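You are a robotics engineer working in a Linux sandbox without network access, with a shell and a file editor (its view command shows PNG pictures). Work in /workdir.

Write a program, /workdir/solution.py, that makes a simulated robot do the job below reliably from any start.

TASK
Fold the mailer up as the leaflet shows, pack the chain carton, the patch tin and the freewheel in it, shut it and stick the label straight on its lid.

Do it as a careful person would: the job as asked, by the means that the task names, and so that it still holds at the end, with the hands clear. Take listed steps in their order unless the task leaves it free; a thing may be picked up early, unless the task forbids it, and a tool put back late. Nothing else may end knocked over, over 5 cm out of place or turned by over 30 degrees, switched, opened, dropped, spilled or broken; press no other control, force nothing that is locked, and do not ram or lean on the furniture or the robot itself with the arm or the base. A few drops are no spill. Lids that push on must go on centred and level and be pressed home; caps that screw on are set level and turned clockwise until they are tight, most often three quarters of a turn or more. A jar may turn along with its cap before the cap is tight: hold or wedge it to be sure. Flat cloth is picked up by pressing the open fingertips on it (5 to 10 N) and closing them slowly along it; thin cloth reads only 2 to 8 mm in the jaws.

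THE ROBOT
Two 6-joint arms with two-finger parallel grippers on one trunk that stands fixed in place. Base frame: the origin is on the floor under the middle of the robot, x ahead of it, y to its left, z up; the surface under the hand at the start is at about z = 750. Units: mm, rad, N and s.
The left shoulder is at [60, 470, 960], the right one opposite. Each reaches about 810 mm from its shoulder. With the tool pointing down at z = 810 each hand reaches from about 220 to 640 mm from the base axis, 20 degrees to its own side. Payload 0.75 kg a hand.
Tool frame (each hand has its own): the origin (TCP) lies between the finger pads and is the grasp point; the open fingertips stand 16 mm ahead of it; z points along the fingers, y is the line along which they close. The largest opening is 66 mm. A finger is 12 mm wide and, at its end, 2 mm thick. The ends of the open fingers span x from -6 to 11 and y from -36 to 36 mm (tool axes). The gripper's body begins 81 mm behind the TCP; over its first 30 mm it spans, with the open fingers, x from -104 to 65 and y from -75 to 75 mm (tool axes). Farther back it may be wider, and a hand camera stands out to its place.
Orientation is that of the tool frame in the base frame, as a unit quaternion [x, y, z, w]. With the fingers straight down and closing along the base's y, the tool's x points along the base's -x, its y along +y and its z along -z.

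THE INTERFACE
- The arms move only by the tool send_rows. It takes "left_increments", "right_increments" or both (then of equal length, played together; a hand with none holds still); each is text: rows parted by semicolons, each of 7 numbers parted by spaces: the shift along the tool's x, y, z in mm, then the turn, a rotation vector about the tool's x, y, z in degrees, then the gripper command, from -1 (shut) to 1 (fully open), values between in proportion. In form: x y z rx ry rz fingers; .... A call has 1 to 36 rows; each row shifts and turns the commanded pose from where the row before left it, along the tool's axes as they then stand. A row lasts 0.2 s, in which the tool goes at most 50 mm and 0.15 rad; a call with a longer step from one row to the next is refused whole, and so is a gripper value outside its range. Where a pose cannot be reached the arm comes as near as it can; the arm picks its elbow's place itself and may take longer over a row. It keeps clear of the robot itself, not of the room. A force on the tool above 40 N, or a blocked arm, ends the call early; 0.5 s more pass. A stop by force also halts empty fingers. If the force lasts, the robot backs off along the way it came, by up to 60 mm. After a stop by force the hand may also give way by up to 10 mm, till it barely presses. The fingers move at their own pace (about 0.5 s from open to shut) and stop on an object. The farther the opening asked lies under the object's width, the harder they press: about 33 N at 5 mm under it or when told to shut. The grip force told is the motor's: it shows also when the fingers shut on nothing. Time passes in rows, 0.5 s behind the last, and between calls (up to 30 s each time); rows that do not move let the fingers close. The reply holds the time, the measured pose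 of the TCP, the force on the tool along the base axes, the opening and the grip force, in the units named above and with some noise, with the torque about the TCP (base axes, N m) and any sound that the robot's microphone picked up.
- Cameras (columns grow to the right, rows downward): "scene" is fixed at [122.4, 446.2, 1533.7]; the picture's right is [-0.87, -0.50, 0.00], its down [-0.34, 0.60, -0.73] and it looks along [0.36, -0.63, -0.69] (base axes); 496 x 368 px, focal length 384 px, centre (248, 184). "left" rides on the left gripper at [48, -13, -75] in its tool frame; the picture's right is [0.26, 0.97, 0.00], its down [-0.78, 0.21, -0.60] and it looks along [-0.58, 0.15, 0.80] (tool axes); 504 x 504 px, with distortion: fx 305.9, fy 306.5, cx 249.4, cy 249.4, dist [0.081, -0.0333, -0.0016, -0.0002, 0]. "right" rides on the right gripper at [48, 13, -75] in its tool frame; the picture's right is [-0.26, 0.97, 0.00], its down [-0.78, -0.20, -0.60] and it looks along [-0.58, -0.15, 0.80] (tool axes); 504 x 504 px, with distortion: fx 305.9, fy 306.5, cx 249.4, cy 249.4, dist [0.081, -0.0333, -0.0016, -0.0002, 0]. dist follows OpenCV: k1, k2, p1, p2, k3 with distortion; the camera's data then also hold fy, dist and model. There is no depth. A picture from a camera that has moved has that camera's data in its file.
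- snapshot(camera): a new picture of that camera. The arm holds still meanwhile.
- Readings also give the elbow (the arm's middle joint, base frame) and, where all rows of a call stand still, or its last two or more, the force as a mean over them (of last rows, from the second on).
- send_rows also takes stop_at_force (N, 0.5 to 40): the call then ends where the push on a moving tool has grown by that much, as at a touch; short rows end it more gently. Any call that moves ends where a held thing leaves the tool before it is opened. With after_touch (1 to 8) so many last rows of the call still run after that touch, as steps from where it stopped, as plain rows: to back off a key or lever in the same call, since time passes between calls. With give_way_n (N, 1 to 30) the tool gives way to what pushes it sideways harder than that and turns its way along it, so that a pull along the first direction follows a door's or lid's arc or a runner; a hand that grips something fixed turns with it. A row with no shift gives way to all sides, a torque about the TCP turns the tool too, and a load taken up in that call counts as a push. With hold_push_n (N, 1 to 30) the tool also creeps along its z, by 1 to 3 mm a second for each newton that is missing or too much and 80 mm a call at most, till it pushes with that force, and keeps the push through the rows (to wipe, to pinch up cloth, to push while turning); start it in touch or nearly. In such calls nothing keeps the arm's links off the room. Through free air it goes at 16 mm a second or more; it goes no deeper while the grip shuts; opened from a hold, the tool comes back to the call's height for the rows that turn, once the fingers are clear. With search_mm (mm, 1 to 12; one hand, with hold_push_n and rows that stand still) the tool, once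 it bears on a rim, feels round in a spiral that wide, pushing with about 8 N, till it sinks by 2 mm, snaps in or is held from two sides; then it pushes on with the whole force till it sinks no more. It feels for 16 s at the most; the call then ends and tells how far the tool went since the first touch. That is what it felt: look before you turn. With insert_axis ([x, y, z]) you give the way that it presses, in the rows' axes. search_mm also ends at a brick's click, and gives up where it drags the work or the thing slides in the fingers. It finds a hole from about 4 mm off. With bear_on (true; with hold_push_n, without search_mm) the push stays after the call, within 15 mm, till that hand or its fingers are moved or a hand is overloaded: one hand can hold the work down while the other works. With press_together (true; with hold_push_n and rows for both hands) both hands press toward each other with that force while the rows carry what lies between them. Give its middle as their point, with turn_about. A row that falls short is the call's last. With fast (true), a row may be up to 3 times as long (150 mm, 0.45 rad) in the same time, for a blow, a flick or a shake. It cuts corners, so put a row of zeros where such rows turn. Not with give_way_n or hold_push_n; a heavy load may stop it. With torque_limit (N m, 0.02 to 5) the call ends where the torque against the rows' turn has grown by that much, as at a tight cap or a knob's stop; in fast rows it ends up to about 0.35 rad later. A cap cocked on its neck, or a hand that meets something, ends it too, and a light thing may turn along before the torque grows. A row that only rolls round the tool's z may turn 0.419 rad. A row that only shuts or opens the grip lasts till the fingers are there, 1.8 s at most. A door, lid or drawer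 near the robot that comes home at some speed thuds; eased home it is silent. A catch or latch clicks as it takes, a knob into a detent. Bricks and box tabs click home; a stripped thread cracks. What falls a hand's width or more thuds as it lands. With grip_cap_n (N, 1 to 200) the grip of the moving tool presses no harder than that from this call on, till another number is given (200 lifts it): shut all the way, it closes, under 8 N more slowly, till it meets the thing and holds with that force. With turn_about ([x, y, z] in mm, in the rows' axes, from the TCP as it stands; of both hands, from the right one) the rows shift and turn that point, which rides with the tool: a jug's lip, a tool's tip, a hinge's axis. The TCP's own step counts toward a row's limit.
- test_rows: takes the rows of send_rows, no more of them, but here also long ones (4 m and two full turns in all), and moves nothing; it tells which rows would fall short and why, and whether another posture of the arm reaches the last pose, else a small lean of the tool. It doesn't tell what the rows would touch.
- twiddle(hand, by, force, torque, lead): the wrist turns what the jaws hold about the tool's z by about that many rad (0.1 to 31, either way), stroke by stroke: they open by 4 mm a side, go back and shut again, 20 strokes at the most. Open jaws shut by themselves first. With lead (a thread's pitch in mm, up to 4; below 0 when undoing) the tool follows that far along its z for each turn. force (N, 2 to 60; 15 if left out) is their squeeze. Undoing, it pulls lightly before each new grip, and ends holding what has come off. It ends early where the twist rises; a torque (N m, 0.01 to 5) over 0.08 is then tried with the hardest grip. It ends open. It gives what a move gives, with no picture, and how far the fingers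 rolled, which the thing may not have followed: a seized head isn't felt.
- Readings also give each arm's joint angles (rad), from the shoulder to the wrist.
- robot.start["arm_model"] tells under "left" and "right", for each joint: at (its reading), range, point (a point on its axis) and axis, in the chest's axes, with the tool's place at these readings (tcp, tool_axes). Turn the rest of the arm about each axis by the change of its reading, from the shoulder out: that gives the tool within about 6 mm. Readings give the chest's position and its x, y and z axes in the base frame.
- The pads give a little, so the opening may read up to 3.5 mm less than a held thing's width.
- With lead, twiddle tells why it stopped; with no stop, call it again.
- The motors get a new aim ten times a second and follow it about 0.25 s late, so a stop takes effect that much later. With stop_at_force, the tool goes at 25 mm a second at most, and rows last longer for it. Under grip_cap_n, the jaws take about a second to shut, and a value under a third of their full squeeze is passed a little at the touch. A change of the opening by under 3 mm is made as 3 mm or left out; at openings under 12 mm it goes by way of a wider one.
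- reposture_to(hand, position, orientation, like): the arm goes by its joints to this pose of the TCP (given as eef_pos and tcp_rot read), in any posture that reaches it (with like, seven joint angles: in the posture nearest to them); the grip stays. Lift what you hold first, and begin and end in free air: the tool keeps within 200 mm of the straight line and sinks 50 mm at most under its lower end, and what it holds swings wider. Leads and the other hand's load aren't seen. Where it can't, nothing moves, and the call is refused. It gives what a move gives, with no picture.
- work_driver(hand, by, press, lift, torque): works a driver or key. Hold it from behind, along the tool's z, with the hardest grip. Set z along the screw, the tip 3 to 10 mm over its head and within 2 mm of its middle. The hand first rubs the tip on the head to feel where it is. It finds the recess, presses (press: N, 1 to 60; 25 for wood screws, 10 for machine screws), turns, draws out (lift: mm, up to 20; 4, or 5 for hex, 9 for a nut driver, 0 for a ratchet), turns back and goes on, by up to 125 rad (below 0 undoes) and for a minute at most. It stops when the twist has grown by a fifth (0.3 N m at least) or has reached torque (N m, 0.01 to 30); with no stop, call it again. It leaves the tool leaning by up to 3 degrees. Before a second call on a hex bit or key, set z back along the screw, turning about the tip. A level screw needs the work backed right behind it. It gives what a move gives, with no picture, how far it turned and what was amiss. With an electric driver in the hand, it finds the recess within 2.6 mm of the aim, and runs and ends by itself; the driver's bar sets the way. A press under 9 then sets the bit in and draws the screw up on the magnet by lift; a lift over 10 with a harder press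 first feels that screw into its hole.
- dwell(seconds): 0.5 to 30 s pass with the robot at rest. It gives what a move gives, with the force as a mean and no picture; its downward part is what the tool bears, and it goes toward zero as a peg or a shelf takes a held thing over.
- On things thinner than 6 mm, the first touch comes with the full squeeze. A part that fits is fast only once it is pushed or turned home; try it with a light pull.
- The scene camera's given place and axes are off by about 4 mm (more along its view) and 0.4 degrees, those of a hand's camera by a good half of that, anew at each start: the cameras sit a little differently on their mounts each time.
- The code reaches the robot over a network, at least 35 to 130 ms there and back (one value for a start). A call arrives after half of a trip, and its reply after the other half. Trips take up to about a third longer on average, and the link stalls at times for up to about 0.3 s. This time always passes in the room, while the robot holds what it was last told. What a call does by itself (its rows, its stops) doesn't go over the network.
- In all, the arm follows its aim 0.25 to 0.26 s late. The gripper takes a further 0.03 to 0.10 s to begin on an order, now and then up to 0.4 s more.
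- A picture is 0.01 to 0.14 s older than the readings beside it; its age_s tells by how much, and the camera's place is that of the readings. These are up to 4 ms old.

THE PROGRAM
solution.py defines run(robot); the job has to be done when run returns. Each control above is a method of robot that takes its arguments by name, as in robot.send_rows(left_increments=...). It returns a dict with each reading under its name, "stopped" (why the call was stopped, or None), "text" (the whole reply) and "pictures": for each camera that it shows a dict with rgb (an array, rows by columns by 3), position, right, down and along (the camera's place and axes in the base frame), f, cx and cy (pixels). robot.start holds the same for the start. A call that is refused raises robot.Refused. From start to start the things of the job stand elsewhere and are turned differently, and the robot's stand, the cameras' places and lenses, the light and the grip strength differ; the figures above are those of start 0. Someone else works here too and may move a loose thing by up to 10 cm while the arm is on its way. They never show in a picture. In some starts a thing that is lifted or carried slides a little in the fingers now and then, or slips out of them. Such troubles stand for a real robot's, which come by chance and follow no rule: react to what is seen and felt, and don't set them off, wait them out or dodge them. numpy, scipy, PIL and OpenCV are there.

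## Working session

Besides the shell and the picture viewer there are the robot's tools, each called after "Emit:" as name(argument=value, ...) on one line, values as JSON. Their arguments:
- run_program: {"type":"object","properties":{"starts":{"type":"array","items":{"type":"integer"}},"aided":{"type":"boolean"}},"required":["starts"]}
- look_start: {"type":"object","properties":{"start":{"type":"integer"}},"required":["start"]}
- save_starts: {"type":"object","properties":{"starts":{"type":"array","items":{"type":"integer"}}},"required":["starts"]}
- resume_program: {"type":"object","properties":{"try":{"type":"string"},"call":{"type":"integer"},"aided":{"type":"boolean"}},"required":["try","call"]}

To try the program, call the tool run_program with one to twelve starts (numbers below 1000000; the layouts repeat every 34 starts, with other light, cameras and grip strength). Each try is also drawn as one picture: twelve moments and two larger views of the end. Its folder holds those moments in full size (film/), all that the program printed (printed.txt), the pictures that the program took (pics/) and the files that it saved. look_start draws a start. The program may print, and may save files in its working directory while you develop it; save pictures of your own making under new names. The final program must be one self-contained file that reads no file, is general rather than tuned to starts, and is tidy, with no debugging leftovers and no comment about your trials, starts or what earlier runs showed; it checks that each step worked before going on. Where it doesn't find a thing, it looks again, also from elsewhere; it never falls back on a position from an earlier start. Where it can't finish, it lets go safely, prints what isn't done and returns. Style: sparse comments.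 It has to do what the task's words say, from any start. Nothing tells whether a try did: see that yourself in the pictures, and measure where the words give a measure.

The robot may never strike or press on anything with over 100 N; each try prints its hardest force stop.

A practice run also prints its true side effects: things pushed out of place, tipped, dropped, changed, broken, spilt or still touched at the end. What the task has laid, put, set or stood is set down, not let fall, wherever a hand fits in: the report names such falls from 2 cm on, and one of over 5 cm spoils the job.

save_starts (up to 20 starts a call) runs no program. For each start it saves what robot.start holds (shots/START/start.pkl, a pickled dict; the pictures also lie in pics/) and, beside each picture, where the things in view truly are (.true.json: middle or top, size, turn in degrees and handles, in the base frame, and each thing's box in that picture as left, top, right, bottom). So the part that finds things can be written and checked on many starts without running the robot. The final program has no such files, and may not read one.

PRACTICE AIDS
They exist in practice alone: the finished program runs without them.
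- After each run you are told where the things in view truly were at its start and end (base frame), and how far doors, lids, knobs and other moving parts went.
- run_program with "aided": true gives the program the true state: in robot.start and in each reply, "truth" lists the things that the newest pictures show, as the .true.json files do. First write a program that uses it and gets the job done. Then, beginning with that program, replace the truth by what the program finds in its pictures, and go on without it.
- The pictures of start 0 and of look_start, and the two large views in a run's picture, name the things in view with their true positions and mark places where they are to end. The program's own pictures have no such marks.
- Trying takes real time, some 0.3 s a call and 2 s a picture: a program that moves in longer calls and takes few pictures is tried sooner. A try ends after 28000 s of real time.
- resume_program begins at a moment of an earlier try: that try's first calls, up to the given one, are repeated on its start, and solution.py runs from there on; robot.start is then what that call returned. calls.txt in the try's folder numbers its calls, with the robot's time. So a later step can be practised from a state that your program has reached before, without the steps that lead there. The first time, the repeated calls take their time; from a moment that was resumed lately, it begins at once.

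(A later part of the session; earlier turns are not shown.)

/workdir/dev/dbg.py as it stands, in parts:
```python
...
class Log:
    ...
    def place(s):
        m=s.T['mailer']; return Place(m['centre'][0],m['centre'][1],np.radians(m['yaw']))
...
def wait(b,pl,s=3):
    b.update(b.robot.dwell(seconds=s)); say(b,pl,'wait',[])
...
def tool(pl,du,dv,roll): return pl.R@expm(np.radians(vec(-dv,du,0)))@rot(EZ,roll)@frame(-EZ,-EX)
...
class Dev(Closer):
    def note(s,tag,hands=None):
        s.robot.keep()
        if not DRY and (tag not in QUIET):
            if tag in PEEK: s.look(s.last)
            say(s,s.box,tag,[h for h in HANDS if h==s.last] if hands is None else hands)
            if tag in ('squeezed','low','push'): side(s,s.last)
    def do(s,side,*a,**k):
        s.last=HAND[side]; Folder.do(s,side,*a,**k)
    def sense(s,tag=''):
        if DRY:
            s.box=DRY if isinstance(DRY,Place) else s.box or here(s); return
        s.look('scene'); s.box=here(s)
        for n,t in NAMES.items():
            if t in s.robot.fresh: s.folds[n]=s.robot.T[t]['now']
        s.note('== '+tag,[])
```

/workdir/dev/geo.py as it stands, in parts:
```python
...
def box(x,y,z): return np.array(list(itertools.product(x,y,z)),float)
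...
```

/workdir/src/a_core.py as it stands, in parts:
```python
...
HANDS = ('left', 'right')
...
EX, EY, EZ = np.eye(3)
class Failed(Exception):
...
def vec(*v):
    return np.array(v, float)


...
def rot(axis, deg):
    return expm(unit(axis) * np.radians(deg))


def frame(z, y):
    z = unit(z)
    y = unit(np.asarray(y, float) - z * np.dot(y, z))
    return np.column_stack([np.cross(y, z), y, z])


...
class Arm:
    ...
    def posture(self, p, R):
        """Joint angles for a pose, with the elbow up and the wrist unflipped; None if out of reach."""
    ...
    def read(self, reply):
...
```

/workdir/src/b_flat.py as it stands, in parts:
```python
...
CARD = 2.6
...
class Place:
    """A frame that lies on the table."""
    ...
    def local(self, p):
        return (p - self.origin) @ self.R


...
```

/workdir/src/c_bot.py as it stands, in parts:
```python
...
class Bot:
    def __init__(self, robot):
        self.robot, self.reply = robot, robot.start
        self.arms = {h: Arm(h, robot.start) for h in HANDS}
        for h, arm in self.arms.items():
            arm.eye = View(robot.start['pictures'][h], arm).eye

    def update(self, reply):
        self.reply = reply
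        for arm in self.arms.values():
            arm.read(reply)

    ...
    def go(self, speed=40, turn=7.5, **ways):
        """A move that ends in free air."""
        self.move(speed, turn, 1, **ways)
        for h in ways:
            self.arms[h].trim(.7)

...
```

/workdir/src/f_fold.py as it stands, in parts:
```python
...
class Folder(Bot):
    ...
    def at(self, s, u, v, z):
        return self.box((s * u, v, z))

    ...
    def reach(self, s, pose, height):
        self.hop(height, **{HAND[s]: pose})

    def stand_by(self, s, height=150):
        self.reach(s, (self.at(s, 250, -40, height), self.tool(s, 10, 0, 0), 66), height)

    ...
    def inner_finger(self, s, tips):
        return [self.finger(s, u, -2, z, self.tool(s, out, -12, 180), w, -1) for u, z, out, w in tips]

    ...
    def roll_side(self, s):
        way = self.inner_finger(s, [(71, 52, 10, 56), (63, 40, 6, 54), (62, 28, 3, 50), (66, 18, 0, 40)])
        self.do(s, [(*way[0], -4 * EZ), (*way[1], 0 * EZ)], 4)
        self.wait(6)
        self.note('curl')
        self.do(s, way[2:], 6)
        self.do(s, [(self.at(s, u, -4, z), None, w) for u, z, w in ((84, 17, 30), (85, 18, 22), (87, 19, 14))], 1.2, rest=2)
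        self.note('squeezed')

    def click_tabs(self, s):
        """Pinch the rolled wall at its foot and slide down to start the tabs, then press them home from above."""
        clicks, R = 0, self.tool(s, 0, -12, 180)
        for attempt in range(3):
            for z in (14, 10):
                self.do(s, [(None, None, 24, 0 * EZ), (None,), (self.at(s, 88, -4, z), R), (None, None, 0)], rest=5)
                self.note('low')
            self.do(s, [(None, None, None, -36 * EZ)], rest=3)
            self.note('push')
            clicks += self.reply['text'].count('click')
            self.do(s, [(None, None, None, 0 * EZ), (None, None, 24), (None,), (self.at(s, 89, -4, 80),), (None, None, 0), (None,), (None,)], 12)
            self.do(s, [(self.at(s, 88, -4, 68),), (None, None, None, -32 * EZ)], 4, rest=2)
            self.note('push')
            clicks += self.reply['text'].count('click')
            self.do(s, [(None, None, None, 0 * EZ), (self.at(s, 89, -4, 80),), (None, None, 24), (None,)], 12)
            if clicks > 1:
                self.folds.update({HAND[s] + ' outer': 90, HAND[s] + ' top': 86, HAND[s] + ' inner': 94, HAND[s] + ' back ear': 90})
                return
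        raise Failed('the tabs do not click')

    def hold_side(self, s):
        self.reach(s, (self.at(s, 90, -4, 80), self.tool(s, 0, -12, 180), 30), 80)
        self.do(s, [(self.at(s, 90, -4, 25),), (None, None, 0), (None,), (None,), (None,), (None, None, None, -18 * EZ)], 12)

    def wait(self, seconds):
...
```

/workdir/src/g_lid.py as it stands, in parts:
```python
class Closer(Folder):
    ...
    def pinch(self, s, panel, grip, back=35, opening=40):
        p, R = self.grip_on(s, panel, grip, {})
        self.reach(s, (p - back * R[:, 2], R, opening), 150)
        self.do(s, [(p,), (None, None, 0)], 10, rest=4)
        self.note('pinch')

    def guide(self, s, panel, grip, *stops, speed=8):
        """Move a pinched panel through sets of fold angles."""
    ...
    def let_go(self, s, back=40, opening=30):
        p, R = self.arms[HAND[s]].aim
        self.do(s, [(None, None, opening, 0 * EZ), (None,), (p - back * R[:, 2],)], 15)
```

```bash
cd /workdir; cat dev/dbg.py; for f in dev/mk.py dev/dry.py dev/geo.py dev/calls.py dev/show.py dev/lib.py dev/e31.py dev/e37.py dev/e38.py tmp/a.py; do echo "--- $f"; cat $f; done
```

```text
import pickle, base64, copy, re
CHECK=True
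np.set_printoptions(suppress=True, precision=1, linewidth=220)
RESUME=None
DRY=False; QUIET=(); PEEK=()
class Log:
    def __init__(s, robot):
        s.r=robot; s.start=robot.start; s.Refused=robot.Refused; s.T={}; s.n=0; s.states={}; s.b=None; s.V={}; s.log=[]
        if RESUME: s.n=RESUME['n']; s.start=RESUME['start']; s.T=RESUME['T']
        s.see(robot.start); s.log.append((s.n,'start',{},robot.start))
    def see(s,r):
        for t in r.get('truth',[]): s.T[t['name']]=t
        s.fresh={t['name'] for t in r.get('truth',[])}
    def __getattr__(s, n):
        def f(**k):
            if n=='send_rows' and CHECK:
                t=s.r.test_rows(**{a:v for a,v in k.items() if a.endswith('increments')})['text']; s.n+=1
                if 'every row' not in t: print('!!',s.n+1,re.sub(r'(row \d+), [\d, ]*',r'\1.. ',t)[:170])
            r=getattr(s.r,n)(**k); s.n+=1; s.log.append((s.n,n,k,r)); s.see(r); s.keep(); return r
        return f
    def keep(s):
        if s.b: s.states[s.n]=copy.deepcopy(dict(arms={h:vars(a) for h,a in s.b.arms.items()},V=s.V,T=s.T,mem={k:(v.xyt if isinstance(v,Place) else v) for k,v in vars(s.b).items() if k not in ('robot','reply','arms','views')}))
    def save(s):
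        st=dict(s.start); st['pictures']={c:{k:v for k,v in p.items() if k!='rgb'} for c,p in st['pictures'].items()}
        pickle.dump(s.log,open('log.pkl','wb')); pickle.dump((st,s.states),open('states.pkl','wb'))
    def place(s):
        m=s.T['mailer']; return Place(m['centre'][0],m['centre'][1],np.radians(m['yaw']))
    def angles(s):
        ab=lambda n:''.join(w[0] for w in n.split()[1:]).upper()
        m=s.T['mailer']
        return '[%d %d %d y%d t%d] '%(*m['centre'],m['yaw'],m['tilt'])+' '.join('%s%d'%(ab(n),round(t['now'])) for n,t in sorted(s.T.items()) if 'now' in t and abs(t['now'])>1.5 and n in s.fresh)
def side(b,s='right'):
    T=b.robot.T; a=[T['mailer %s %s'%(s,x)]['now'] for x in ('outer wall','wall top','inner wall')]; c=np.cumsum(a)
    print('   tab u%.1f z%.1f'%(93.3+cosd(c)@[63,6.8,64.3],1.3+sind(c)@[63,6.8,64.3]))
def say(b,place,tag='',hands=HANDS):
    o='%d %s'%(b.robot.n,tag)
    for h in hands:
        a=b.arms[h]; o+=' %s %s e%s F%s w%.0f'%(h[0],place.local(a.pose[0]),(a.pose[0]-a.aim[0])@place.R,np.round(a.force@place.R).astype(int),a.width)
    print(o,b.robot.angles() if 'mailer' in b.robot.T else '',' '.join(l[:70] for l in b.reply['text'].split('\n') if not l.startswith(('left','right','chest','clock'))))
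def guarded(f):
    def run(robot):
        raw=robot.start; robot=Log(robot); b=robot.b=Dev(robot)
        if RESUME:
            for h,a in b.arms.items(): vars(a).update({k:v for k,v in RESUME['arms'][h].items() if k!='eye'})
            robot.V=RESUME['V']; vars(b).update(RESUME.get('mem',{})); b.box=b.box is not None and Place(*b.box) or None
            if 'left_eef_pos' in raw: b.update(raw)
        try: f(b,robot,robot.V)
        except Failed as e: print('FAILED',e)
        finally: robot.save()
    return run
PARK=(.35,0.,1.7,0,1.45,.35)
VIEWS=[(0.55,0.63,1.69,1.15,1.1,-0.43),(1.42,0.43,1.68,-0.86,1.61,-0.43),(1.43,0.33,1.72,-0.66,0.69,2.82),(0.81,0.79,0.95,0.11,1.36,2.78),(0.15,0.33,2.05,1.28,0.89,2.06)]
HOME=Place(355,0,-np.pi/2)
def quickcal(b,place):
    shots=[]
    for h in HANDS:
        arm=b.arms[h]; arm.opening=66
        for q in VIEWS:
            b.swing(**{h:[q]})
            m=measure_blank(b.look(h),place,75,12)
            if m: shots.append(m[0])
            else: print('no fit')
        b.swing(**{h:[PARK]})
    pl,res=calibrate(shots,place)
    print('cal',len(shots),pl.xyt[:2],np.degrees(pl.xyt[2]),'true',place.xyt[:2],np.degrees(place.xyt[2]),np.abs(res).max(1))
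    b.robot.V['pl']=pl.xyt; b.robot.keep(); print('calibrated at call',b.robot.n)
    return pl
def lean(h,p,tilt,roll=0):
    out=unit((p-vec(60,-470*SIDE[h],0))*[1,1,0]); z=np.sin(np.radians(tilt))*out-np.cos(np.radians(tilt))*EZ
    return frame(z,np.cross(EZ,out))@rot(EZ,roll*SIDE[h])
def truedrag(b,HOME=HOME):
    robot=b.robot
    b.swing(left=[PARK],right=[PARK])
    for i in range(3):
        pl=robot.place(); d=np.degrees(HOME.xyt[2]-pl.xyt[2])
        if abs(d)<2.5 and np.linalg.norm(pl.origin-HOME.origin)<8: break
        at={'left':vec(-120,85,4),'right':vec(115,85,4)}
        b.go(**{h:[(pl(at[h])+50*EZ,lean(h,pl(at[h]),22-8*SIDE[h]),0,0*EZ)] for h in HANDS})
        b.move(**{h:[(pl(at[h]),),(None,None,None,-7*EZ)] for h in HANDS},speed=10)
        b.move(**{h:[(HOME(at[h]),lean(h,HOME(at[h]),22-8*SIDE[h]))] for h in HANDS},speed=10,turn=3,rest=1); say(b,HOME,'drag',[])
        b.go(**{h:[(None,None,None,0*EZ),(HOME(at[h])+40*EZ,)] for h in HANDS},speed=20)
    b.swing(left=[PARK],right=[PARK])

def arc(h0,axis,r0,a):
    return h0+rot(axis,a)@r0
def wait(b,pl,s=3):
    b.update(b.robot.dwell(seconds=s)); say(b,pl,'wait',[])
def here(b):
    t=b.robot.place().xyt; return Place(*(t+b.robot.V.get('d',0)))
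def ang(robot,n): return robot.T['mailer '+n]['now']
def sd(x): return np.sin(np.radians(x))
def cd(x): return np.cos(np.radians(x))
def pry(b,h,edge,inw,r,cap=4,top=42):
    pl=here(b); e=pl(edge); n=pl.R@vec(*inw); R=frame(.15*n-EZ,n*SIDE[h]); off=29*R[:,1]*SIDE[h]-4*n
    b.go(**{h:[(None,None,58),(e+off+45*EZ,R),(e+off+10*EZ,)]})
    b.move(**{h:[(e+off-1*EZ,),(None,None,None,-4*EZ)]},speed=4)
    b.move(**{h:[(None,None,0,-2*EZ+3*n)]},rest=5,options=dict(grip_cap_n=cap))
    way=[(e+off,None,None,1.5*cap*n)]+[(e+off+r*sd(a)*EZ+r*(1-cd(a))*n,) for a in np.linspace(7,top,6)]
    try: b.move(**{h:way},speed=2.5)
    except Failed as x: print(x)
    say(b,pl,'pried',[h])
    b.move(**{h:[(None,None,66,0*EZ),(e+off-8*n+50*EZ,)]},speed=10,options=dict(grip_cap_n=200)); say(b,pl,'off',[])

def tool(pl,du,dv,roll): return pl.R@expm(np.radians(vec(-dv,du,0)))@rot(EZ,roll)@frame(-EZ,-EX)
def hold(b,h,p,R,w=0,f=17,height=40):
    b.hop(height,**{h:(p+12*EZ,R,w)}); b.move(**{h:[(p,),(None,None,None,-f*EZ)]},speed=8)

NAMES={n:('mailer '+{'front':'front wall','back':'back wall','lid':'lid','flap':'tuck flap'}.get(n,n.replace('outer','outer wall').replace('inner','inner wall').replace('top','wall top').replace('wing','lid wing'))) for n in PANELS if n!='base'}
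class Dev(Closer):
    def note(s,tag,hands=None):
        s.robot.keep()
        if not DRY and (tag not in QUIET):
            if tag in PEEK: s.look(s.last)
            say(s,s.box,tag,[h for h in HANDS if h==s.last] if hands is None else hands)
            if tag in ('squeezed','low','push'): side(s,s.last)
    def do(s,side,*a,**k):
        s.last=HAND[side]; Folder.do(s,side,*a,**k)
    def sense(s,tag=''):
        if DRY:
            s.box=DRY if isinstance(DRY,Place) else s.box or here(s); return
        s.look('scene'); s.box=here(s)
        for n,t in NAMES.items():
            if t in s.robot.fresh: s.folds[n]=s.robot.T[t]['now']
        s.note('== '+tag,[])
--- dev/mk.py
import sys,glob,pickle,base64,py_compile,zlib
# mk.py exp.py [run call]
s=''.join(open(f).read() for f in sorted(glob.glob('/workdir/src/*.py')))+open('/workdir/dev/dbg.py').read()
if len(sys.argv)>2:
    run=glob.glob('/workdir/runs/%03d_*'%int(sys.argv[2]))[0]; n=int(sys.argv[3])
    st,states=pickle.load(open(run+'/states.pkl','rb'))
    R=dict(states[n],n=n,start=st)
    s=s.replace('RESUME=None','import zlib\nRESUME=pickle.loads(zlib.decompress(base64.b64decode(%r)))'%base64.b64encode(zlib.compress(pickle.dumps(R))))
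    print(run.split('/')[-1],n)
s+=open(sys.argv[1]).read()
open('/workdir/solution.py','w').write(s); py_compile.compile('/workdir/solution.py',doraise=True)
--- dev/dry.py
# kinematic dry run of solution.py: reach, slab, table and hand-hand clearance
import sys,io,contextlib,traceback
g={}; exec(open('/workdir/dev/geo.py').read(),g)
s={'__name__':'sol'}; exec(compile(open('/workdir/solution.py').read(),'/workdir/solution.py','exec'),s); np=s['np']
seen={}
def play(self,paths,options=None):
    where=[f.lineno for f in traceback.extract_stack() if f.filename.endswith('solution.py') and f.name not in ('move','go','swing','hop','do','reach')][-1]
    stack=[f.name for f in traceback.extract_stack()]; where=(where,[f.lineno for f in traceback.extract_stack() if f.name=='run'][-1])
    for i in range(max(map(len,paths.values()))):
        for h,p in paths.items():
            a=self.arms[h]; q,a.opening,a.push=p[min(i,len(p)-1)]; a.goal=a.q=q.copy(); a.width=max(a.opening,2.6)
        o=g['clear'](getattr(self,'box',None) or g['Place'](2000,0,0),self.folds,**{h:(*a.pose,a.opening) for h,a in self.arms.items()})
        for k,d in o.items():
            if (k[1]=='table' or k[1] in g['PANELS']) and ((k[0][2]=='f' and (k[1]=='table' or 'reach' not in stack or k[0][0] not in [h[0] for h in paths] or i<9)) or d>(1 if k[0][2]=='f' else 6)): continue
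            if ':' in k[1] and d>12: continue
            seen.setdefault(where,{})[k]=min(d,seen.get(where,{}).get(k,99))
    return None
s['Bot'].play=play; s['DRY']=s['Place'](float(sys.argv[2]),float(sys.argv[3]),-np.pi/2) if len(sys.argv)>3 else True; s['Log'].save=lambda self:None
S=g['start'](int(sys.argv[1]) if len(sys.argv)>1 else 19)
import json,glob
for f in glob.glob('/workdir/shots/%d/pics/*scene.true.json'%(int(sys.argv[1]) if len(sys.argv)>1 else 19)):
    t=json.load(open(f)); TR=t if isinstance(t,list) else [v for v in t.values() if isinstance(v,list)][0]
if not s['RESUME']: S['truth']=TR
class Fake:
    start=dict(S); Refused=Exception
    def __getattr__(self,n): return lambda **k: dict(S)
if s['RESUME']: Fake.start={'pictures':{}}; s['RESUME']['start']['pictures']=S['pictures']
s['Bot'].update=lambda self,r:None
buf=io.StringIO()
with contextlib.redirect_stdout(buf): s['run'](Fake())
for l in buf.getvalue().split('\n'):
    if 'FAILED' in l or 'DRY' in l: print(l)
L=open('/workdir/solution.py').read().split('\n')
done=set()
for w,o in seen.items():
  key=g['fmt'](dict(sorted(o.items(),key=lambda x:x[1])[:3]))
  if key not in done: done.add(key); print('DRY',L[w[1]-1].strip()[:28],'|',L[w[0]-1].strip()[:34],'->',g['fmt'](dict(sorted(o.items(),key=lambda x:x[1])[:3])))
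--- dev/geo.py
# offline clearance checker and schematic renderer
exec(open('/workdir/dev/lib.py').read())
import mujoco, itertools
from scipy.spatial import ConvexHull
def box(x,y,z): return np.array(list(itertools.product(x,y,z)),float)
def finger(s):
    P=[]
    for d,x0,x1,y0,y1 in ((0,0,9.5,0,2),(16,-6,15,1,7.5),(60,-23,30,5,25),(66,-25,32,6,26),(90,-20,25,8,28)):
        P+=[(x-4.7,s*y,-d) for x in (x0,x1) for y in (y0,y1)]
    return np.array(P,float)
G={'f+':finger(1),'f-':finger(-1),'rail':box((-25,21),(-76,76),(-90,-117)),'cam':box((42,64),(-16,28),(-88,-112)),
   'd405':box((-120,-70),(-23,23),(-110,-157)),'mount':box((-80,30),(-25,25),(-125,-160)),'body':box((-32,28),(-38,38),(-117,-215)),'wrist':box((-30,25),(-32,32),(-215,-290))}
def hull(P): return P[ConvexHull(P).vertices]
PV={n:hull(np.array([(u,v,z) for u,v in p[3] for z in (0,CARD)])) for n,p in PANELS.items()}
FIX={'slab':box((-200,178),(-700,700),(600,838)),'table':box((100,900),(-700,400),(700,750))}
MESH={**{h[0]+':'+n:(P*[1,-1 if h=='left' and n=='cam' else 1,1]) for h in HANDS for n,P in G.items()},**PV,**FIX}
names=list(MESH)
xml='<mujoco><asset>'+''.join('<mesh name="m%d" vertex="%s"/>'%(i,' '.join('%.5f'%x for x in (MESH[n]/1000).ravel())) for i,n in enumerate(names))+'</asset><worldbody>'+''.join('<body mocap="true"><geom type="mesh" mesh="m%d"/></body>'%i for i in range(len(names)))+'</worldbody></mujoco>'
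M=mujoco.MjModel.from_xml_string(xml); Dd=mujoco.MjData(M)
def poses(place,folds,**hands):
    T={n:(np.zeros(3),np.eye(3)) for n in FIX}
    fr=panel_frames(place,folds); T.update({n:fr[n] for n in PANELS})
    for h,(p,R,w) in hands.items():
        for n in G: T[h[0]+':'+n]=(p+R[:,1]*w/2*{'f+':1,'f-':-1}.get(n,0),R)
    return T
EQ={n:ConvexHull(P).equations for n,P in MESH.items()}
def sat(a,c,T):
    f=lambda a,c:((((MESH[c]@T[c][1].T+T[c][0]-T[a][0])@T[a][1])@EQ[a][:,:3].T).min(0)+EQ[a][:,3]).max()
    return max(f(a,c),f(c,a))
def clear(place,folds,lim=12,**hands):
    T=poses(place,folds,**hands)
    for n,(t,R) in T.items():
        i=names.index(n); Dd.mocap_pos[i]=t/1000; Dd.mocap_quat[i]=Rot.from_matrix(R).as_quat()[[3,0,1,2]]
    mujoco.mj_kinematics(M,Dd); out={}
    for a in T:
        if ':' not in a: continue
        for c in T:
            if ':' in c and c[0]<=a[0]: continue
            d=mujoco.mj_geomDistance(M,Dd,names.index(a),names.index(c),.05,None)*1000
            if abs(d)<1e-3: d=sat(a,c,T)
            if d<(3 if c=='slab' else lim+10*(':' in c)): out[a,c]=d
    return out
def fmt(o): return ' '.join('%s|%s %.0f'%(a,c,d) for (a,c),d in sorted(o.items(),key=lambda x:x[1]))
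def draw(place,folds,az=0,el=30,size=420,span=520,centre=(0,20,70),**hands):
    T=poses(place,folds,**hands); a,e=np.radians(az),np.radians(el)
    al=place.R@vec(-np.sin(a)*np.cos(e),np.cos(a)*np.cos(e),-np.sin(e)); ri=place.R@vec(np.cos(a),np.sin(a),0); C=np.column_stack([ri,np.cross(al,ri),al])
    img=np.full((size,size,3),255,np.uint8); Z=np.full((size,size),1e9); yy,xx=np.mgrid[:size,:size]; ID=np.zeros((size,size),int); k=0
    for n,(t,R) in T.items():
        if n in FIX: continue
        P=((MESH[n]@R.T+t-place(centre))@C)*size/span+[size/2,size/2,0]; H=ConvexHull(P); k+=1
        col=vec(110,170,210) if n in PANELS else vec(220,140,120) if n[0]=='l' else vec(120,190,120)
        for s,q in zip(H.simplices,H.equations):
            if q[2]>-1e-4: continue
            m=np.zeros((size,size),np.uint8); cv2.fillConvexPoly(m,np.round(P[s,:2]*16).astype(np.int32),1,8,4)
            z=np.clip(-(q[0]*xx+q[1]*yy+q[3])/q[2],P[s,2].min(),P[s,2].max()); m=(m>0)&(z<Z); Z[m]=z[m]; ID[m]=k; img[m]=col*(.65+.35*abs(q[:3]@unit((.3,.5,.8))))
    img[(ID!=np.roll(ID,1,0))|(ID!=np.roll(ID,1,1))]=0
    return img
def lean(h,p,tilt,roll=0):
    out=unit((p-vec(60,-470*SIDE[h],0))*[1,1,0]); z=np.sin(np.radians(tilt))*out-np.cos(np.radians(tilt))*EZ
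    return frame(z,np.cross(EZ,out))@rot(EZ,roll*SIDE[h])
S0=start(19); ARMS={h:Arm(h,S0) for h in HANDS}
def reach(h,p,R):
    a=ARMS[h]; best=None
    for r in (0,2,-2):
        q,m=a.ik(p,R,vec(1,.4,1.3,0,1.2,r))
        q[5]=(q[5]+np.pi)%(2*np.pi)-np.pi
        mar=np.minimum(q-a.limits[:,0],a.limits[:,1]-q).min()
        if m<1: return q,mar
    return q,-9
def bad(o,lim=8):
    return fmt({k:d for k,d in o.items() if not (k[0][2]=='f' and ':' not in k[1] and -4<d) and (d<lim+6*(':' in k[1]))})
sd=lambda x:np.sin(np.radians(x)); cd=lambda x:np.cos(np.radians(x))
def tool(pl,du,dv,roll):
    """wrist leaning du towards +u and dv towards +v; roll 0: closing along u, D405 to the back; roll turns anticlockwise seen from above"""
    return pl.R@expm(np.radians(vec(-dv,du,0)))@rot(EZ,roll)@frame(-EZ,-EX)
def margins(states,pl,touch=()):
    out={}; q={}
    for F,hands in states:
        for h,(p,R,w) in hands.items():
            a=ARMS[h]
            if h in q: q[h],m=a.ik(p,R,q[h]); m=-9 if m>1 else 0
            else: q[h],m=reach(h,p,R); m=-9 if m==-9 else 0
            Q=q[h]; lim=np.minimum(Q-a.limits[:,0],a.limits[:,1]-Q); lim[4]=min(lim[4],abs(Q[4])-.2); lim[2]=min(lim[2],Q[2]-.25)
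            far=np.linalg.norm(p-220*R[:,2]-a.points[1])
            k=h[0]+':q%d'%lim.argmin(); out[k]=min(out.get(k,99),(lim.min()-.05)*60 if m==0 else -30-max(0,far-560))
        for (a,c),d in clear(pl,F,25,**hands).items():
            if a[2]=='f' and (c=='table' or c in touch or a[0]+':'+c in touch or c=='base'): continue
            d=d+12 if c=='slab' else d-8 if ':' in c else d
            out[a+'|'+c]=min(out.get(a+'|'+c,99),d)
    return out
def optimise(f,x0,span,places=((345,0),(385,-30)),touch=(),n=150,pref=.03,seed=0):
    rng=np.random.default_rng(seed); x0=np.array(x0,float); span=np.array(span,float)
    def cost(x,show=False):
        o={}
        for xy in places:
            pl=Place(*xy,-np.pi/2)
            for k,d in margins(f(pl,*x),pl,touch).items(): o[k]=min(o.get(k,99),d)
        if show: print(np.round(x).astype(int),' '.join('%s %.0f'%kv for kv in sorted(o.items(),key=lambda kv:kv[1])[:5]))
        return sum(max(0,14-d)**2 for d in o.values())**.5+pref*100*np.sum(((x-x0)/np.maximum(span,1e-9))**2)/len(x)
    best=(cost(x0),x0)
    for i in range(n):
        s=1 if i<n/3 else .35 if i<2*n/3 else .12
        x=np.clip((x0 if i<n/6 else best[1])+s*span*rng.uniform(-1,1,len(x0))*(rng.random(len(x0))<.6),x0-span,x0+span); c=cost(x)
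        if c<best[0]: best=c,x
    cost(best[1],True); return best[1]
def folder(pl):
    b=Closer.__new__(Closer); b.box=pl; b.folds={}; return b
def FF(**k):
    F={}
    for n,a in k.items():
        F[{'F':'front','B':'back','LID':'lid','FLAP':'flap'}.get(n) or {'L':'left ','R':'right '}[n[0]]+{'F':'front ear','B':'back ear','O':'outer','T':'top','I':'inner','W':'wing'}[n[1]]]=a
    return F
--- dev/calls.py
# calls.py run a b : readings of calls a..b in the blank's frame
import sys,glob,pickle
exec(open('/workdir/dev/lib.py').read())
run=glob.glob('/workdir/runs/%03d_*'%int(sys.argv[1]))[0]; L=pickle.load(open(run+'/log.pkl','rb')); np.set_printoptions(suppress=True,precision=1,linewidth=200)
for n,name,k,r in L:
    if int(sys.argv[2])<=n<=int(sys.argv[3]) and 'left_eef_pos' in r:
        m=[t for t in r.get('truth',[]) if t['name']=='mailer']; pl=Place(*m[0]['centre'][:2],np.radians(m[0]['yaw'])) if m else pl
        o='%d %s %s'%(n,name,[int(x) for x in (*pl.xyt[:2],np.degrees(pl.xyt[2]))])
        for h in HANDS:
            if h+'_increments' in k:
                R=Rot.from_quat(r[h+'_tcp_rot']).as_matrix()
                o+=' %s%d %s F%s w%.0f'%(h[0],k[h+'_increments'].count(';')+1,pl.local(r[h+'_eef_pos']+R@TIP),np.array(r[h+'_force'])@pl.R,r[h+'_gripper_width'])
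        print(o,r.get('stopped') and r['stopped'][:30] or '')
--- dev/show.py
# show.py n [scale] [cam]: the last n pictures of the newest run side by side, brightened
import cv2,glob,numpy as np,sys,os
r=sorted(glob.glob('/workdir/runs/*'),key=os.path.getmtime)[-1]; n=int(sys.argv[1]); k=float(sys.argv[2]) if len(sys.argv)>2 else 1
fs=[f for f in sorted(glob.glob(r+'/pics/*.png'),key=lambda f:int(f.split('/')[-1].split('_')[0])) if (sys.argv[3] in f.split('/')[-1] if len(sys.argv)>3 else 'scene' not in f)][-n:]
ims=[cv2.imread(f) for f in fs]; c=min(len(ims),3 if len(ims)!=4 else 2)
while len(ims)%c: ims.append(ims[0]*0)
im=np.vstack([np.hstack(ims[i:i+c]) for i in range(0,len(ims),c)]); im=(255*(im/255.)**.75).astype(np.uint8)
cv2.imwrite('/workdir/tmp/m.png',cv2.resize(im,None,fx=k,fy=k,interpolation=cv2.INTER_CUBIC)); print([f.split('/')[-1] for f in fs])
--- dev/lib.py
import pickle,glob,sys
src=''.join(open(f).read() for f in sorted(glob.glob('/workdir/src/*.py')))
exec(compile(src,'src','exec'))
np.set_printoptions(suppress=True, precision=2, linewidth=220)
def start(s): return pickle.load(open(f'/workdir/shots/{s}/start.pkl','rb'))
--- dev/e31.py
QUIET=('closed','pried')
@guarded
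def run(b,robot,V):
    if not DRY: truedrag(b,Place(360,5,-np.pi/2))
    b.sense()
    b.fold_back_ear(1); b.stand_by(1,100); b.stand_by(-1,100); b.sense('RB')
    b.fold_back_ear(-1); b.stand_by(-1,100); b.sense('LB')
    b.hold(1,20,-76,25,(35,10,-139)); b.stand_ear(-1,FRONT,-20)
    b.hold(1,30,-25,25,(35,10,-139)); b.sense()
    b.raise_wall(-1,FRONT)
    b.unfold_front_ear(-1); b.stand_by(-1,120)
    b.hold(1,32,24,25,(25,8,-112)); b.sense('unfolded'); b.folds['front']=42; b.overfold_front(-1,156,15); b.stand_by(-1,120); b.sense('front')
    if b.folds['front']<70: return
    b.hold(1,66,23,25,(31,7,-82)); b.fold_front_ear(-1); b.stand_by(-1,120); b.stand_by(1,120); b.sense('LF')
    b.hold(-1,66,23,120,(31,7,-82)); b.fold_front_ear(1); b.stand_by(1,120); b.sense('RF')
    b.lift_side(1,85); b.stand_by(1,150); b.stand_by(-1,150); b.sense('side')
    b.hold(1,27,12,150,(11,-20,-137)); b.take_back_ear(-1); b.raise_wall(-1,BACK); b.sense('back')
--- dev/e37.py
PEEK=('open','push')
@guarded
def run(b,robot,V):
    s=1
    b.do(s,[(None,None,None,0*EZ),(None,None,24),(None,)],rest=2); b.note('open'); side(b)
    b.do(s,[(b.at(s,90,-4,80),),(None,None,0),(b.at(s,88,-4,80),)],12,rest=2)
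    b.do(s,[(b.at(s,88,-4,69),)],4)
    for f in (8,16,24,32):
        b.do(s,[(None,None,None,-f*EZ)],rest=2); b.note('push')
    b.do(s,[(None,None,None,0*EZ),(b.at(s,88,-4,85),)],12); b.look('right')
    b.do(-1,[(None,None,None,0*EZ),(None,None,30)],rest=3); b.sense('let go'); side(b)
--- dev/e38.py
PEEK=('curl','squeezed'); QUIET=('side',)
@guarded
def run(b,robot,V):
    b.hold_side(1)
    p,R=b.arms['left'].aim
    b.do(-1,[(p-50*R[:,2],),(b.at(-1,130,-25,100),)],15); b.sense()
    b.lift_side(-1,180); b.sense('lifted')
    if DRY: b.folds.update({'left outer':0,'left top':0,'left inner':0})
    b.upright_side(-1); b.curl_side(-1,(-12,15,35,55)); b.curl_side(-1,(75,95)); b.roll_side(-1); b.click_tabs(-1); b.stand_by(-1)
    b.do(1,[(None,None,30,0*EZ),(None,),(b.at(1,90,-4,80),)],12); b.stand_by(1); b.sense()
--- tmp/a.py
exec(open('/workdir/dev/geo.py').read())
def reach(h,p,R):
    q=ARMS[h].posture(p,R)
    return (vec(1,.4,1.3,0,1.2,0),-9) if q is None else (q,0)
TR=dict(B=89,F=90,LB=90,LF=90,RF=90,RB=90,RO=90,RT=88,RI=92,LO=90,LT=88,LI=92)
PL=((352,-8),(378,8))
def holder(b,s,back,roll=180): return (b.at(s,90,-22,40),b.tool(s,0,back,roll),8)
def show(S,pl):
    for h in S[0][1]:
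        q=None;o=[]
        for F,H in S:
            q=ARMS[h].posture(*H[h][:2]) if q is None else ARMS[h].ik(*H[h][:2],q)[0]; o.append(q)
        if o[0] is not None: print('    ',h,o[0],o[len(o)//2],o[-1])
which=sys.argv[1]
for flip in (1,-1):
    def A(pl,u,v,slant):
        b=folder(pl); S=[]
        for lam in (0,-16,-32,-48):
            F=FF(**TR,LID=lam); S.append((F,dict(left=(*b.grip_on(-1,'left wing',(u,v,slant,flip),F),2),right=holder(b,1,-15))))
        return S
    def B(pl,u,v,slant,l1,l2,l3,back):
        b=folder(pl); S=[]
        for lam,phi in ((-22,0),(l1,0),(l1,45),(l2,90),((l2+l3)/2,120),(l3,152)):
            F=FF(**TR,LID=lam,RW=phi); S.append((F,dict(right=(*b.grip_on(1,'right wing',(u,v,slant,flip),F),2),left=holder(b,-1,back))))
        return S
    def C(pl,u,v,slant,l1):
        b=folder(pl); S=[]
        for lam,psi in ((5,0),(l1,35),(l1,75),(l1+10,113),(50,113),(68,113)):
            F=FF(**TR,LID=lam,RW=90,LW=90,FLAP=psi); S.append((F,dict(right=(*b.grip_on(1,'flap',(u,v,slant,flip),F),2))))
        return S
    f,x0,sp,t={'A':(A,(120,190,90),(3,8,40),('l:left wing','r:right outer','r:right inner','r:right top','r:right front ear','r:right back ear')),
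      'B':(B,(120,194,20,0,8,20,-20),(3,6,30,10,8,15,20),('r:right wing','l:left outer','l:left inner','l:left top','l:left front ear','l:left back ear')),
      'C':(C,(64,253,90,15),(2,5,25,15),('r:flap',))}[which]
    x=optimise(f,x0,sp,places=PL,touch=t,n=120); pl=Place(365,0,-np.pi/2); show(f(pl,*x),pl)
```

```bash
cd /workdir; ls runs/076_start19 runs/076_start19/film; ls shots/19 shots/19/pics; cat shots/19/pics/*scene*.true.json | head -c 5000
```

```text
runs/076_start19:
calls.txt
film
film.png
log.pkl
pics
printed.txt
solution.py
states.pkl

runs/076_start19/film:
00_591s.png
01_615s.png
02_615s.png
03_624s.png
04_624s.png
05_655s.png
06_655s.png
07_691s.png
08_691s.png
09_730s.png
10_730s.png
11_756s.png
shots/19:
pics
start.pkl

shots/19/pics:
000_left.json
000_left.png
000_left.true.json
000_right.json
000_right.png
000_right.true.json
000_scene.json
000_scene.png
000_scene.true.json
{"time_s": 0.0, "things": [{"name": "mailer", "centre": [372.0, -137.0, 751.0], "size": [186.0, 113.0, 3.0], "yaw": -95.0, "tilt": 0, "foot_top_z": [750.0, 753.0], "box": [242, 193, 270, 219]}, {"name": "chain carton", "centre": [560.0, 206.0, 759.0], "size": [100.0, 52.0, 18.0], "yaw": 68.0, "tilt": 0, "foot_top_z": [750.0, 768.0], "box": [176, 226, 203, 244]}, {"name": "mailer inside", "top": [376.0, -137.0, 753.0], "size": [142.0, 86.0], "yaw": -95.0}, {"name": "patch tin", "centre": [429.0, 210.0, 758.0], "size": [70.0, 40.0, 17.0], "yaw": 79.0, "tilt": 0, "foot_top_z": [750.0, 767.0], "box": [208, 236, 226, 251]}, {"name": "freewheel", "centre": [348.0, 291.0, 758.0], "size": [68.0, 68.0, 17.0], "yaw": 173.0, "tilt": 0, "foot_top_z": [750.0, 767.0], "box": [217, 254, 235, 267]}, {"name": "mailer left inner wall", "centre": [390.0, 56.0, 751.0], "handles": [[392.0, 79.0,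 751.0]], "moves": "turns", "axis": [1.0, -0.09, 0.0], "pivot": [387.0, 25.0, 751.0], "now": 0.0, "shut_open": [90.0, 0.0], "box": [228, 220, 256, 234]}, {"name": "mailer left wall top", "centre": [387.0, 22.0, 751.0], "moves": "turns", "axis": [1.0, -0.09, 0.0], "pivot": [386.0, 19.0, 751.0], "now": 0.0, "shut_open": [90.0, 0.0]}, {"name": "mailer left outer wall", "centre": [383.0, -13.0, 751.0], "moves": "turns", "axis": [1.0, -0.09, 0.0], "pivot": [381.0, -44.0, 751.0], "now": -0.0, "shut_open": [90.0, 0.0], "box": [235, 212, 264, 227]}, {"name": "mailer left front ear", "centre": [296.0, -14.0, 751.0], "handles": [[302.0, 5.0, 751.0]], "moves": "turns", "axis": [1.0, -0.09, 0.0], "pivot": [292.0, -39.0, 751.0], "now": -0.0, "shut_open": [90.0, 0.0], "box": [260, 219, 271, 228]}, {"name": "mailer front wall", "centre": [284.0, -129.0, 751.0], "moves": "turns", "axis": [0.09, 1.0, 0.0], "pivot": [316.0, -132.0, 751.0], "now": 0.0, "shut_open": [90.0, 0.0], "box": [265, 199, 295, 220]}, {"name": "mailer right front ear", "centre": [275.0, -243.0, 751.0], "handles": [[277.0, -263.0, 751.0]], "moves": "turns", "axis": [-1.0, 0.09, 0.0], "pivot": [275.0, -218.0, 751.0], "now": -0.0, "shut_open": [90.0, 0.0], "box": [284, 194, 297, 203]}, {"name": "mailer left back ear", "centre": [469.0, -31.0, 751.0], "handles": [[467.0, -11.0, 751.0]], "moves": "turns", "axis": [1.0, -0.09, 0.0], "pivot": [469.0, -56.0, 751.0], "now": 0.0, "shut_open": [90.0, 0.0], "box": [228, 208, 242, 217]}, {"name": "mailer right outer wall", "centre": [360.0, -261.0, 751.0], "moves": "turns", "axis": [-1.0, 0.09, 0.0], "pivot": [363.0, -230.0, 751.0], "now": -0.0, "shut_open": [90.0, 0.0], "box": [262, 187, 289, 199]}, {"name": "mailer back wall", "centre": [460.0, -145.0, 751.0], "moves": "turns",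 "axis": [-0.09, -1.0, 0.0], "pivot": [428.0, -142.0, 751.0], "now": -0.0, "shut_open": [90.0, 0.0], "box": [230, 190, 261, 211]}, {"name": "mailer right wall top", "centre": [357.0, -296.0, 751.0], "moves": "turns", "axis": [-1.0, 0.09, 0.0], "pivot": [357.0, -293.0, 751.0], "now": 0.0, "shut_open": [90.0, 0.0]}, {"name": "mailer right back ear", "centre": [447.0, -260.0, 751.0], "handles": [[442.0, -279.0, 751.0]], "moves": "turns", "axis": [-1.0, 0.09, 0.0], "pivot": [452.0, -235.0, 751.0], "now": 0.0, "shut_open": [90.0, 0.0], "box": [251, 186, 266, 193]}]}
```

View /workdir/runs/076_start19/film.png

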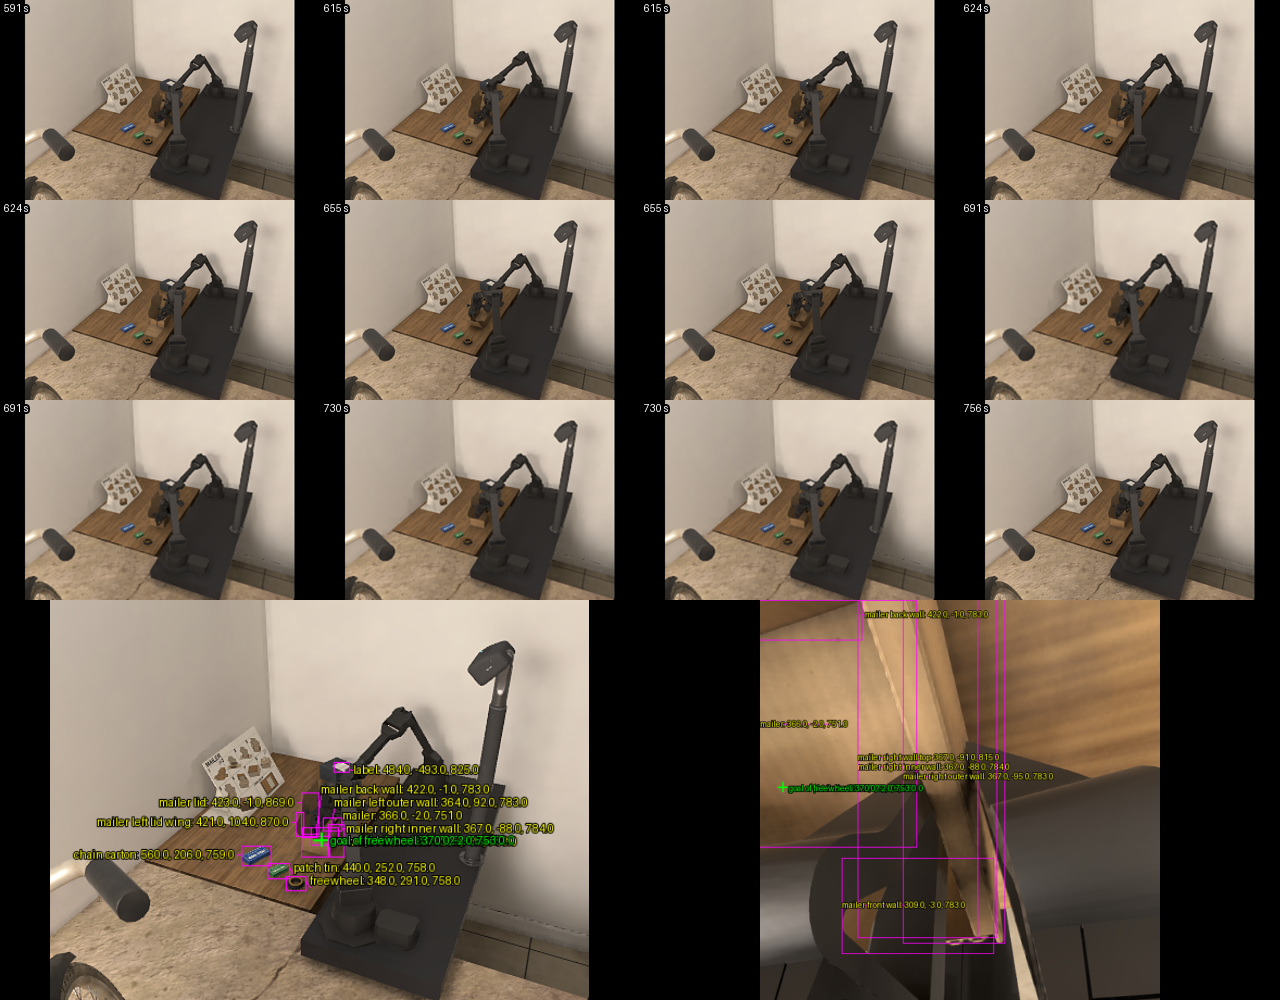

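```bash
cd /workdir; python - <<'E'
import re
p='src/c_bot.py'; s=open(p).read()
s=s.replace("self.robot, self.reply = robot, robot.start\n","self.robot, self.reply, self.clicks = robot, robot.start, 0\n")
s=s.replace("        self.reply = reply\n        for arm","        self.reply = reply\n        self.clicks += ''.join(re.findall(r'heard:.*', reply.get('text', ''))).count('click')\n        for arm")
open(p,'w').write(s)
p='src/f_fold.py'; s=open(p).read()
s=s.replace("clicks, R = 0, self.tool(s, 0, -12, 180)","R = self.tool(s, 0, -12, 180)")
s=s.replace("            clicks += self.reply['text'].count('click')\n","")
s=s.replace("if clicks > 1:","if self.clicks > 1:")
s=s.replace('''        self.reach(s, (self.at(s, 90, -4, 80), self.tool(s, 0, -12, 180), 30), 80)
        self.do(s, [(self.at(s, 90, -4, 25),), (None, None, 0), (None,), (None,), (None,), (None, None, None, -18 * EZ)], 12)
''','''        self.reach(s, (self.at(s, 90, -30, 80), self.tool(s, 0, -15, 180), 30), height)
        self.do(s, [(self.at(s, 90, -20, 38),), (None, None, 0), (None,), (None,), (None,), (None, None, None, -push * EZ)], 12)

    def free_side(self, s):
        self.do(s, [(None, None, None, 0 * EZ), (None, None, 30), (None,), (self.at(s, 90, -32, 85),)], 12)
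''').replace("def hold_side(self, s):","def hold_side(self, s, push=8, height=150):")
s=s.replace("        way = self.inner_finger(s, [(71, 52, 10, 56)","        self.clicks = 0\n        way = self.inner_finger(s, [(71, 52, 10, 56)")
open(p,'w').write(s)
E
cat > src/h_pack.py <<'E'


# length, width and height; where each goes in the mailer (u, v, z, turn); how the hand leans on it
ITEMS = {
    'freewheel': ((68, 50, 17), (30, 2, 0, 25), 18),
    'patch tin': ((70, 40, 17), (-38, 4, 0, 90), 12),
    'chain carton': ((100, 52, 18), (-4, -4, 17, 0), 18)}


class Packer(Closer):
    def item_grip(self, name, place, flip, z=0):
        height = 9 if name == 'freewheel' else 4
        return place((0, 0, z + height)), place.R @ rot(EY, -ITEMS[name][2]) @ frame(-EZ, flip * EY)

    def pack(self, name, place):
        (_, width, _), (u, v, z, turn), _ = ITEMS[name]
        arm, options = self.arms['left'], []
        goal = Place(*self.box((u, v, 0))[:2], self.box.xyt[2] + np.radians(turn))
        for flip in (1, -1):
            for yaw in np.radians(np.arange(0, 360, 30 if name == 'freewheel' else 180)):
                poses = self.item_grip(name, Place(*(place.xyt + [0, 0, yaw])), flip), self.item_grip(name, goal, flip, z + CARD)
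                q = [arm.posture(p + h * EZ, R) for p, R in poses for h in (0, 90)]
                if all(x is not None for x in q):
                    options.append((np.abs(q[0] - q[2]).sum() + 3 * abs(q[0][3]), flip, poses))
        if not options:
            raise Failed('cannot reach the ' + name)
        _, flip, ((p, R), (p1, R1)) = min(options, key=lambda o: o[0])
        print(name, flip)
        self.reach(-1, (p + 30 * EZ, R, 66), 100)
        self.do(-1, [(p,), (None,), (None, None, 0)], 8, rest=3)
        self.note('gripped')
        self.reach(-1, (p1 + (85 - z) * EZ, R1, 0), 100)
        self.note('over')
        self.do(-1, [(p1 + 8 * EZ,), (p1,), (None, None, None, -4 * EZ)], 8, rest=1)
        self.note('down')
        self.do(-1, [(None, None, width + 10, 0 * EZ), (None,), (None,), (p1 + (85 - z) * EZ,)], 12)
E
sed -i 's/class Dev(Closer)/class Dev(Packer)/' dev/dbg.py
cat >> dev/dbg.py <<'E'
def item(b,n):
    t=b.robot.T[n]; return Place(*t['centre'][:2],np.radians(t['yaw']))
def inbox(b):
    for n in ITEMS:
        t=b.robot.T[n]; print('  ',n,b.box.local(vec(*t['centre'])),t['yaw']+90,t['tilt'],n in b.robot.fresh)
TRAY={'front':90,'back':90,**{h+' '+n:a for h in HANDS for n,a in (('outer',90),('top',86),('inner',94),('front ear',90),('back ear',90))}}
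E
cat > dev/e39.py <<'E'
PEEK=('guide','down')
@guarded
def run(b,robot,V):
    b.folds.update(TRAY)
    b.stand_by(-1); b.free_side(1); b.hold_side(1,8,80); b.sense()
    g=(120,190,90,1)
    b.pinch(-1,'left wing',g); b.guide(-1,'left wing',g,{'lid':-50}); b.wait(6); b.guide(-1,'left wing',g,{'lid':-25}); b.let_go(-1)
    b.free_side(1); b.stand_by(1); b.stand_by(-1); b.sense('lid back')
    for n in ITEMS:
        b.pack(n,item(b,n)); b.stand_by(-1); b.sense(n); inbox(b)
E
python dev/mk.py dev/e39.py 76 453 && python dev/dry.py 19 366 -2
```

```text
076_start19 453
DRY b.pack(n,item(b,n)); b.stand | self.do(-1, [(p1 + 8 * EZ,), (p1,) -> l:rail|lid 1
DRY b.pack(n,item(b,n)); b.stand | self.reach(-1, (p1 + (85 - z) * EZ -> l:rail|flap -28
```

```bash
cd /workdir; python - <<'E'
p='src/h_pack.py'; s=open(p).read()
s=s.replace("        self.reach(-1, (p1 + (85 - z) * EZ, R1, 0), 100)\n","        self.reach(-1, (self.at(-1, 190, -30, 105), R1, 0), 100)\n        self.go(25, left=[(p1 + (85 - z) * EZ,)])\n")
s=s.replace("width + 10","width + 7")
open(p,'w').write(s)
E
sed -i "s/'lid':-50/'lid':-62/; s/'lid':-25/'lid':-30/" dev/e39.py
python dev/mk.py dev/e39.py 76 453 && python dev/dry.py 19 366 -2
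```

```text
076_start19 453
DRY b.pack(n,item(b,n)); b.stand | self.do(-1, [(p1 + 8 * EZ,), (p1,) -> l:rail|lid 5
```

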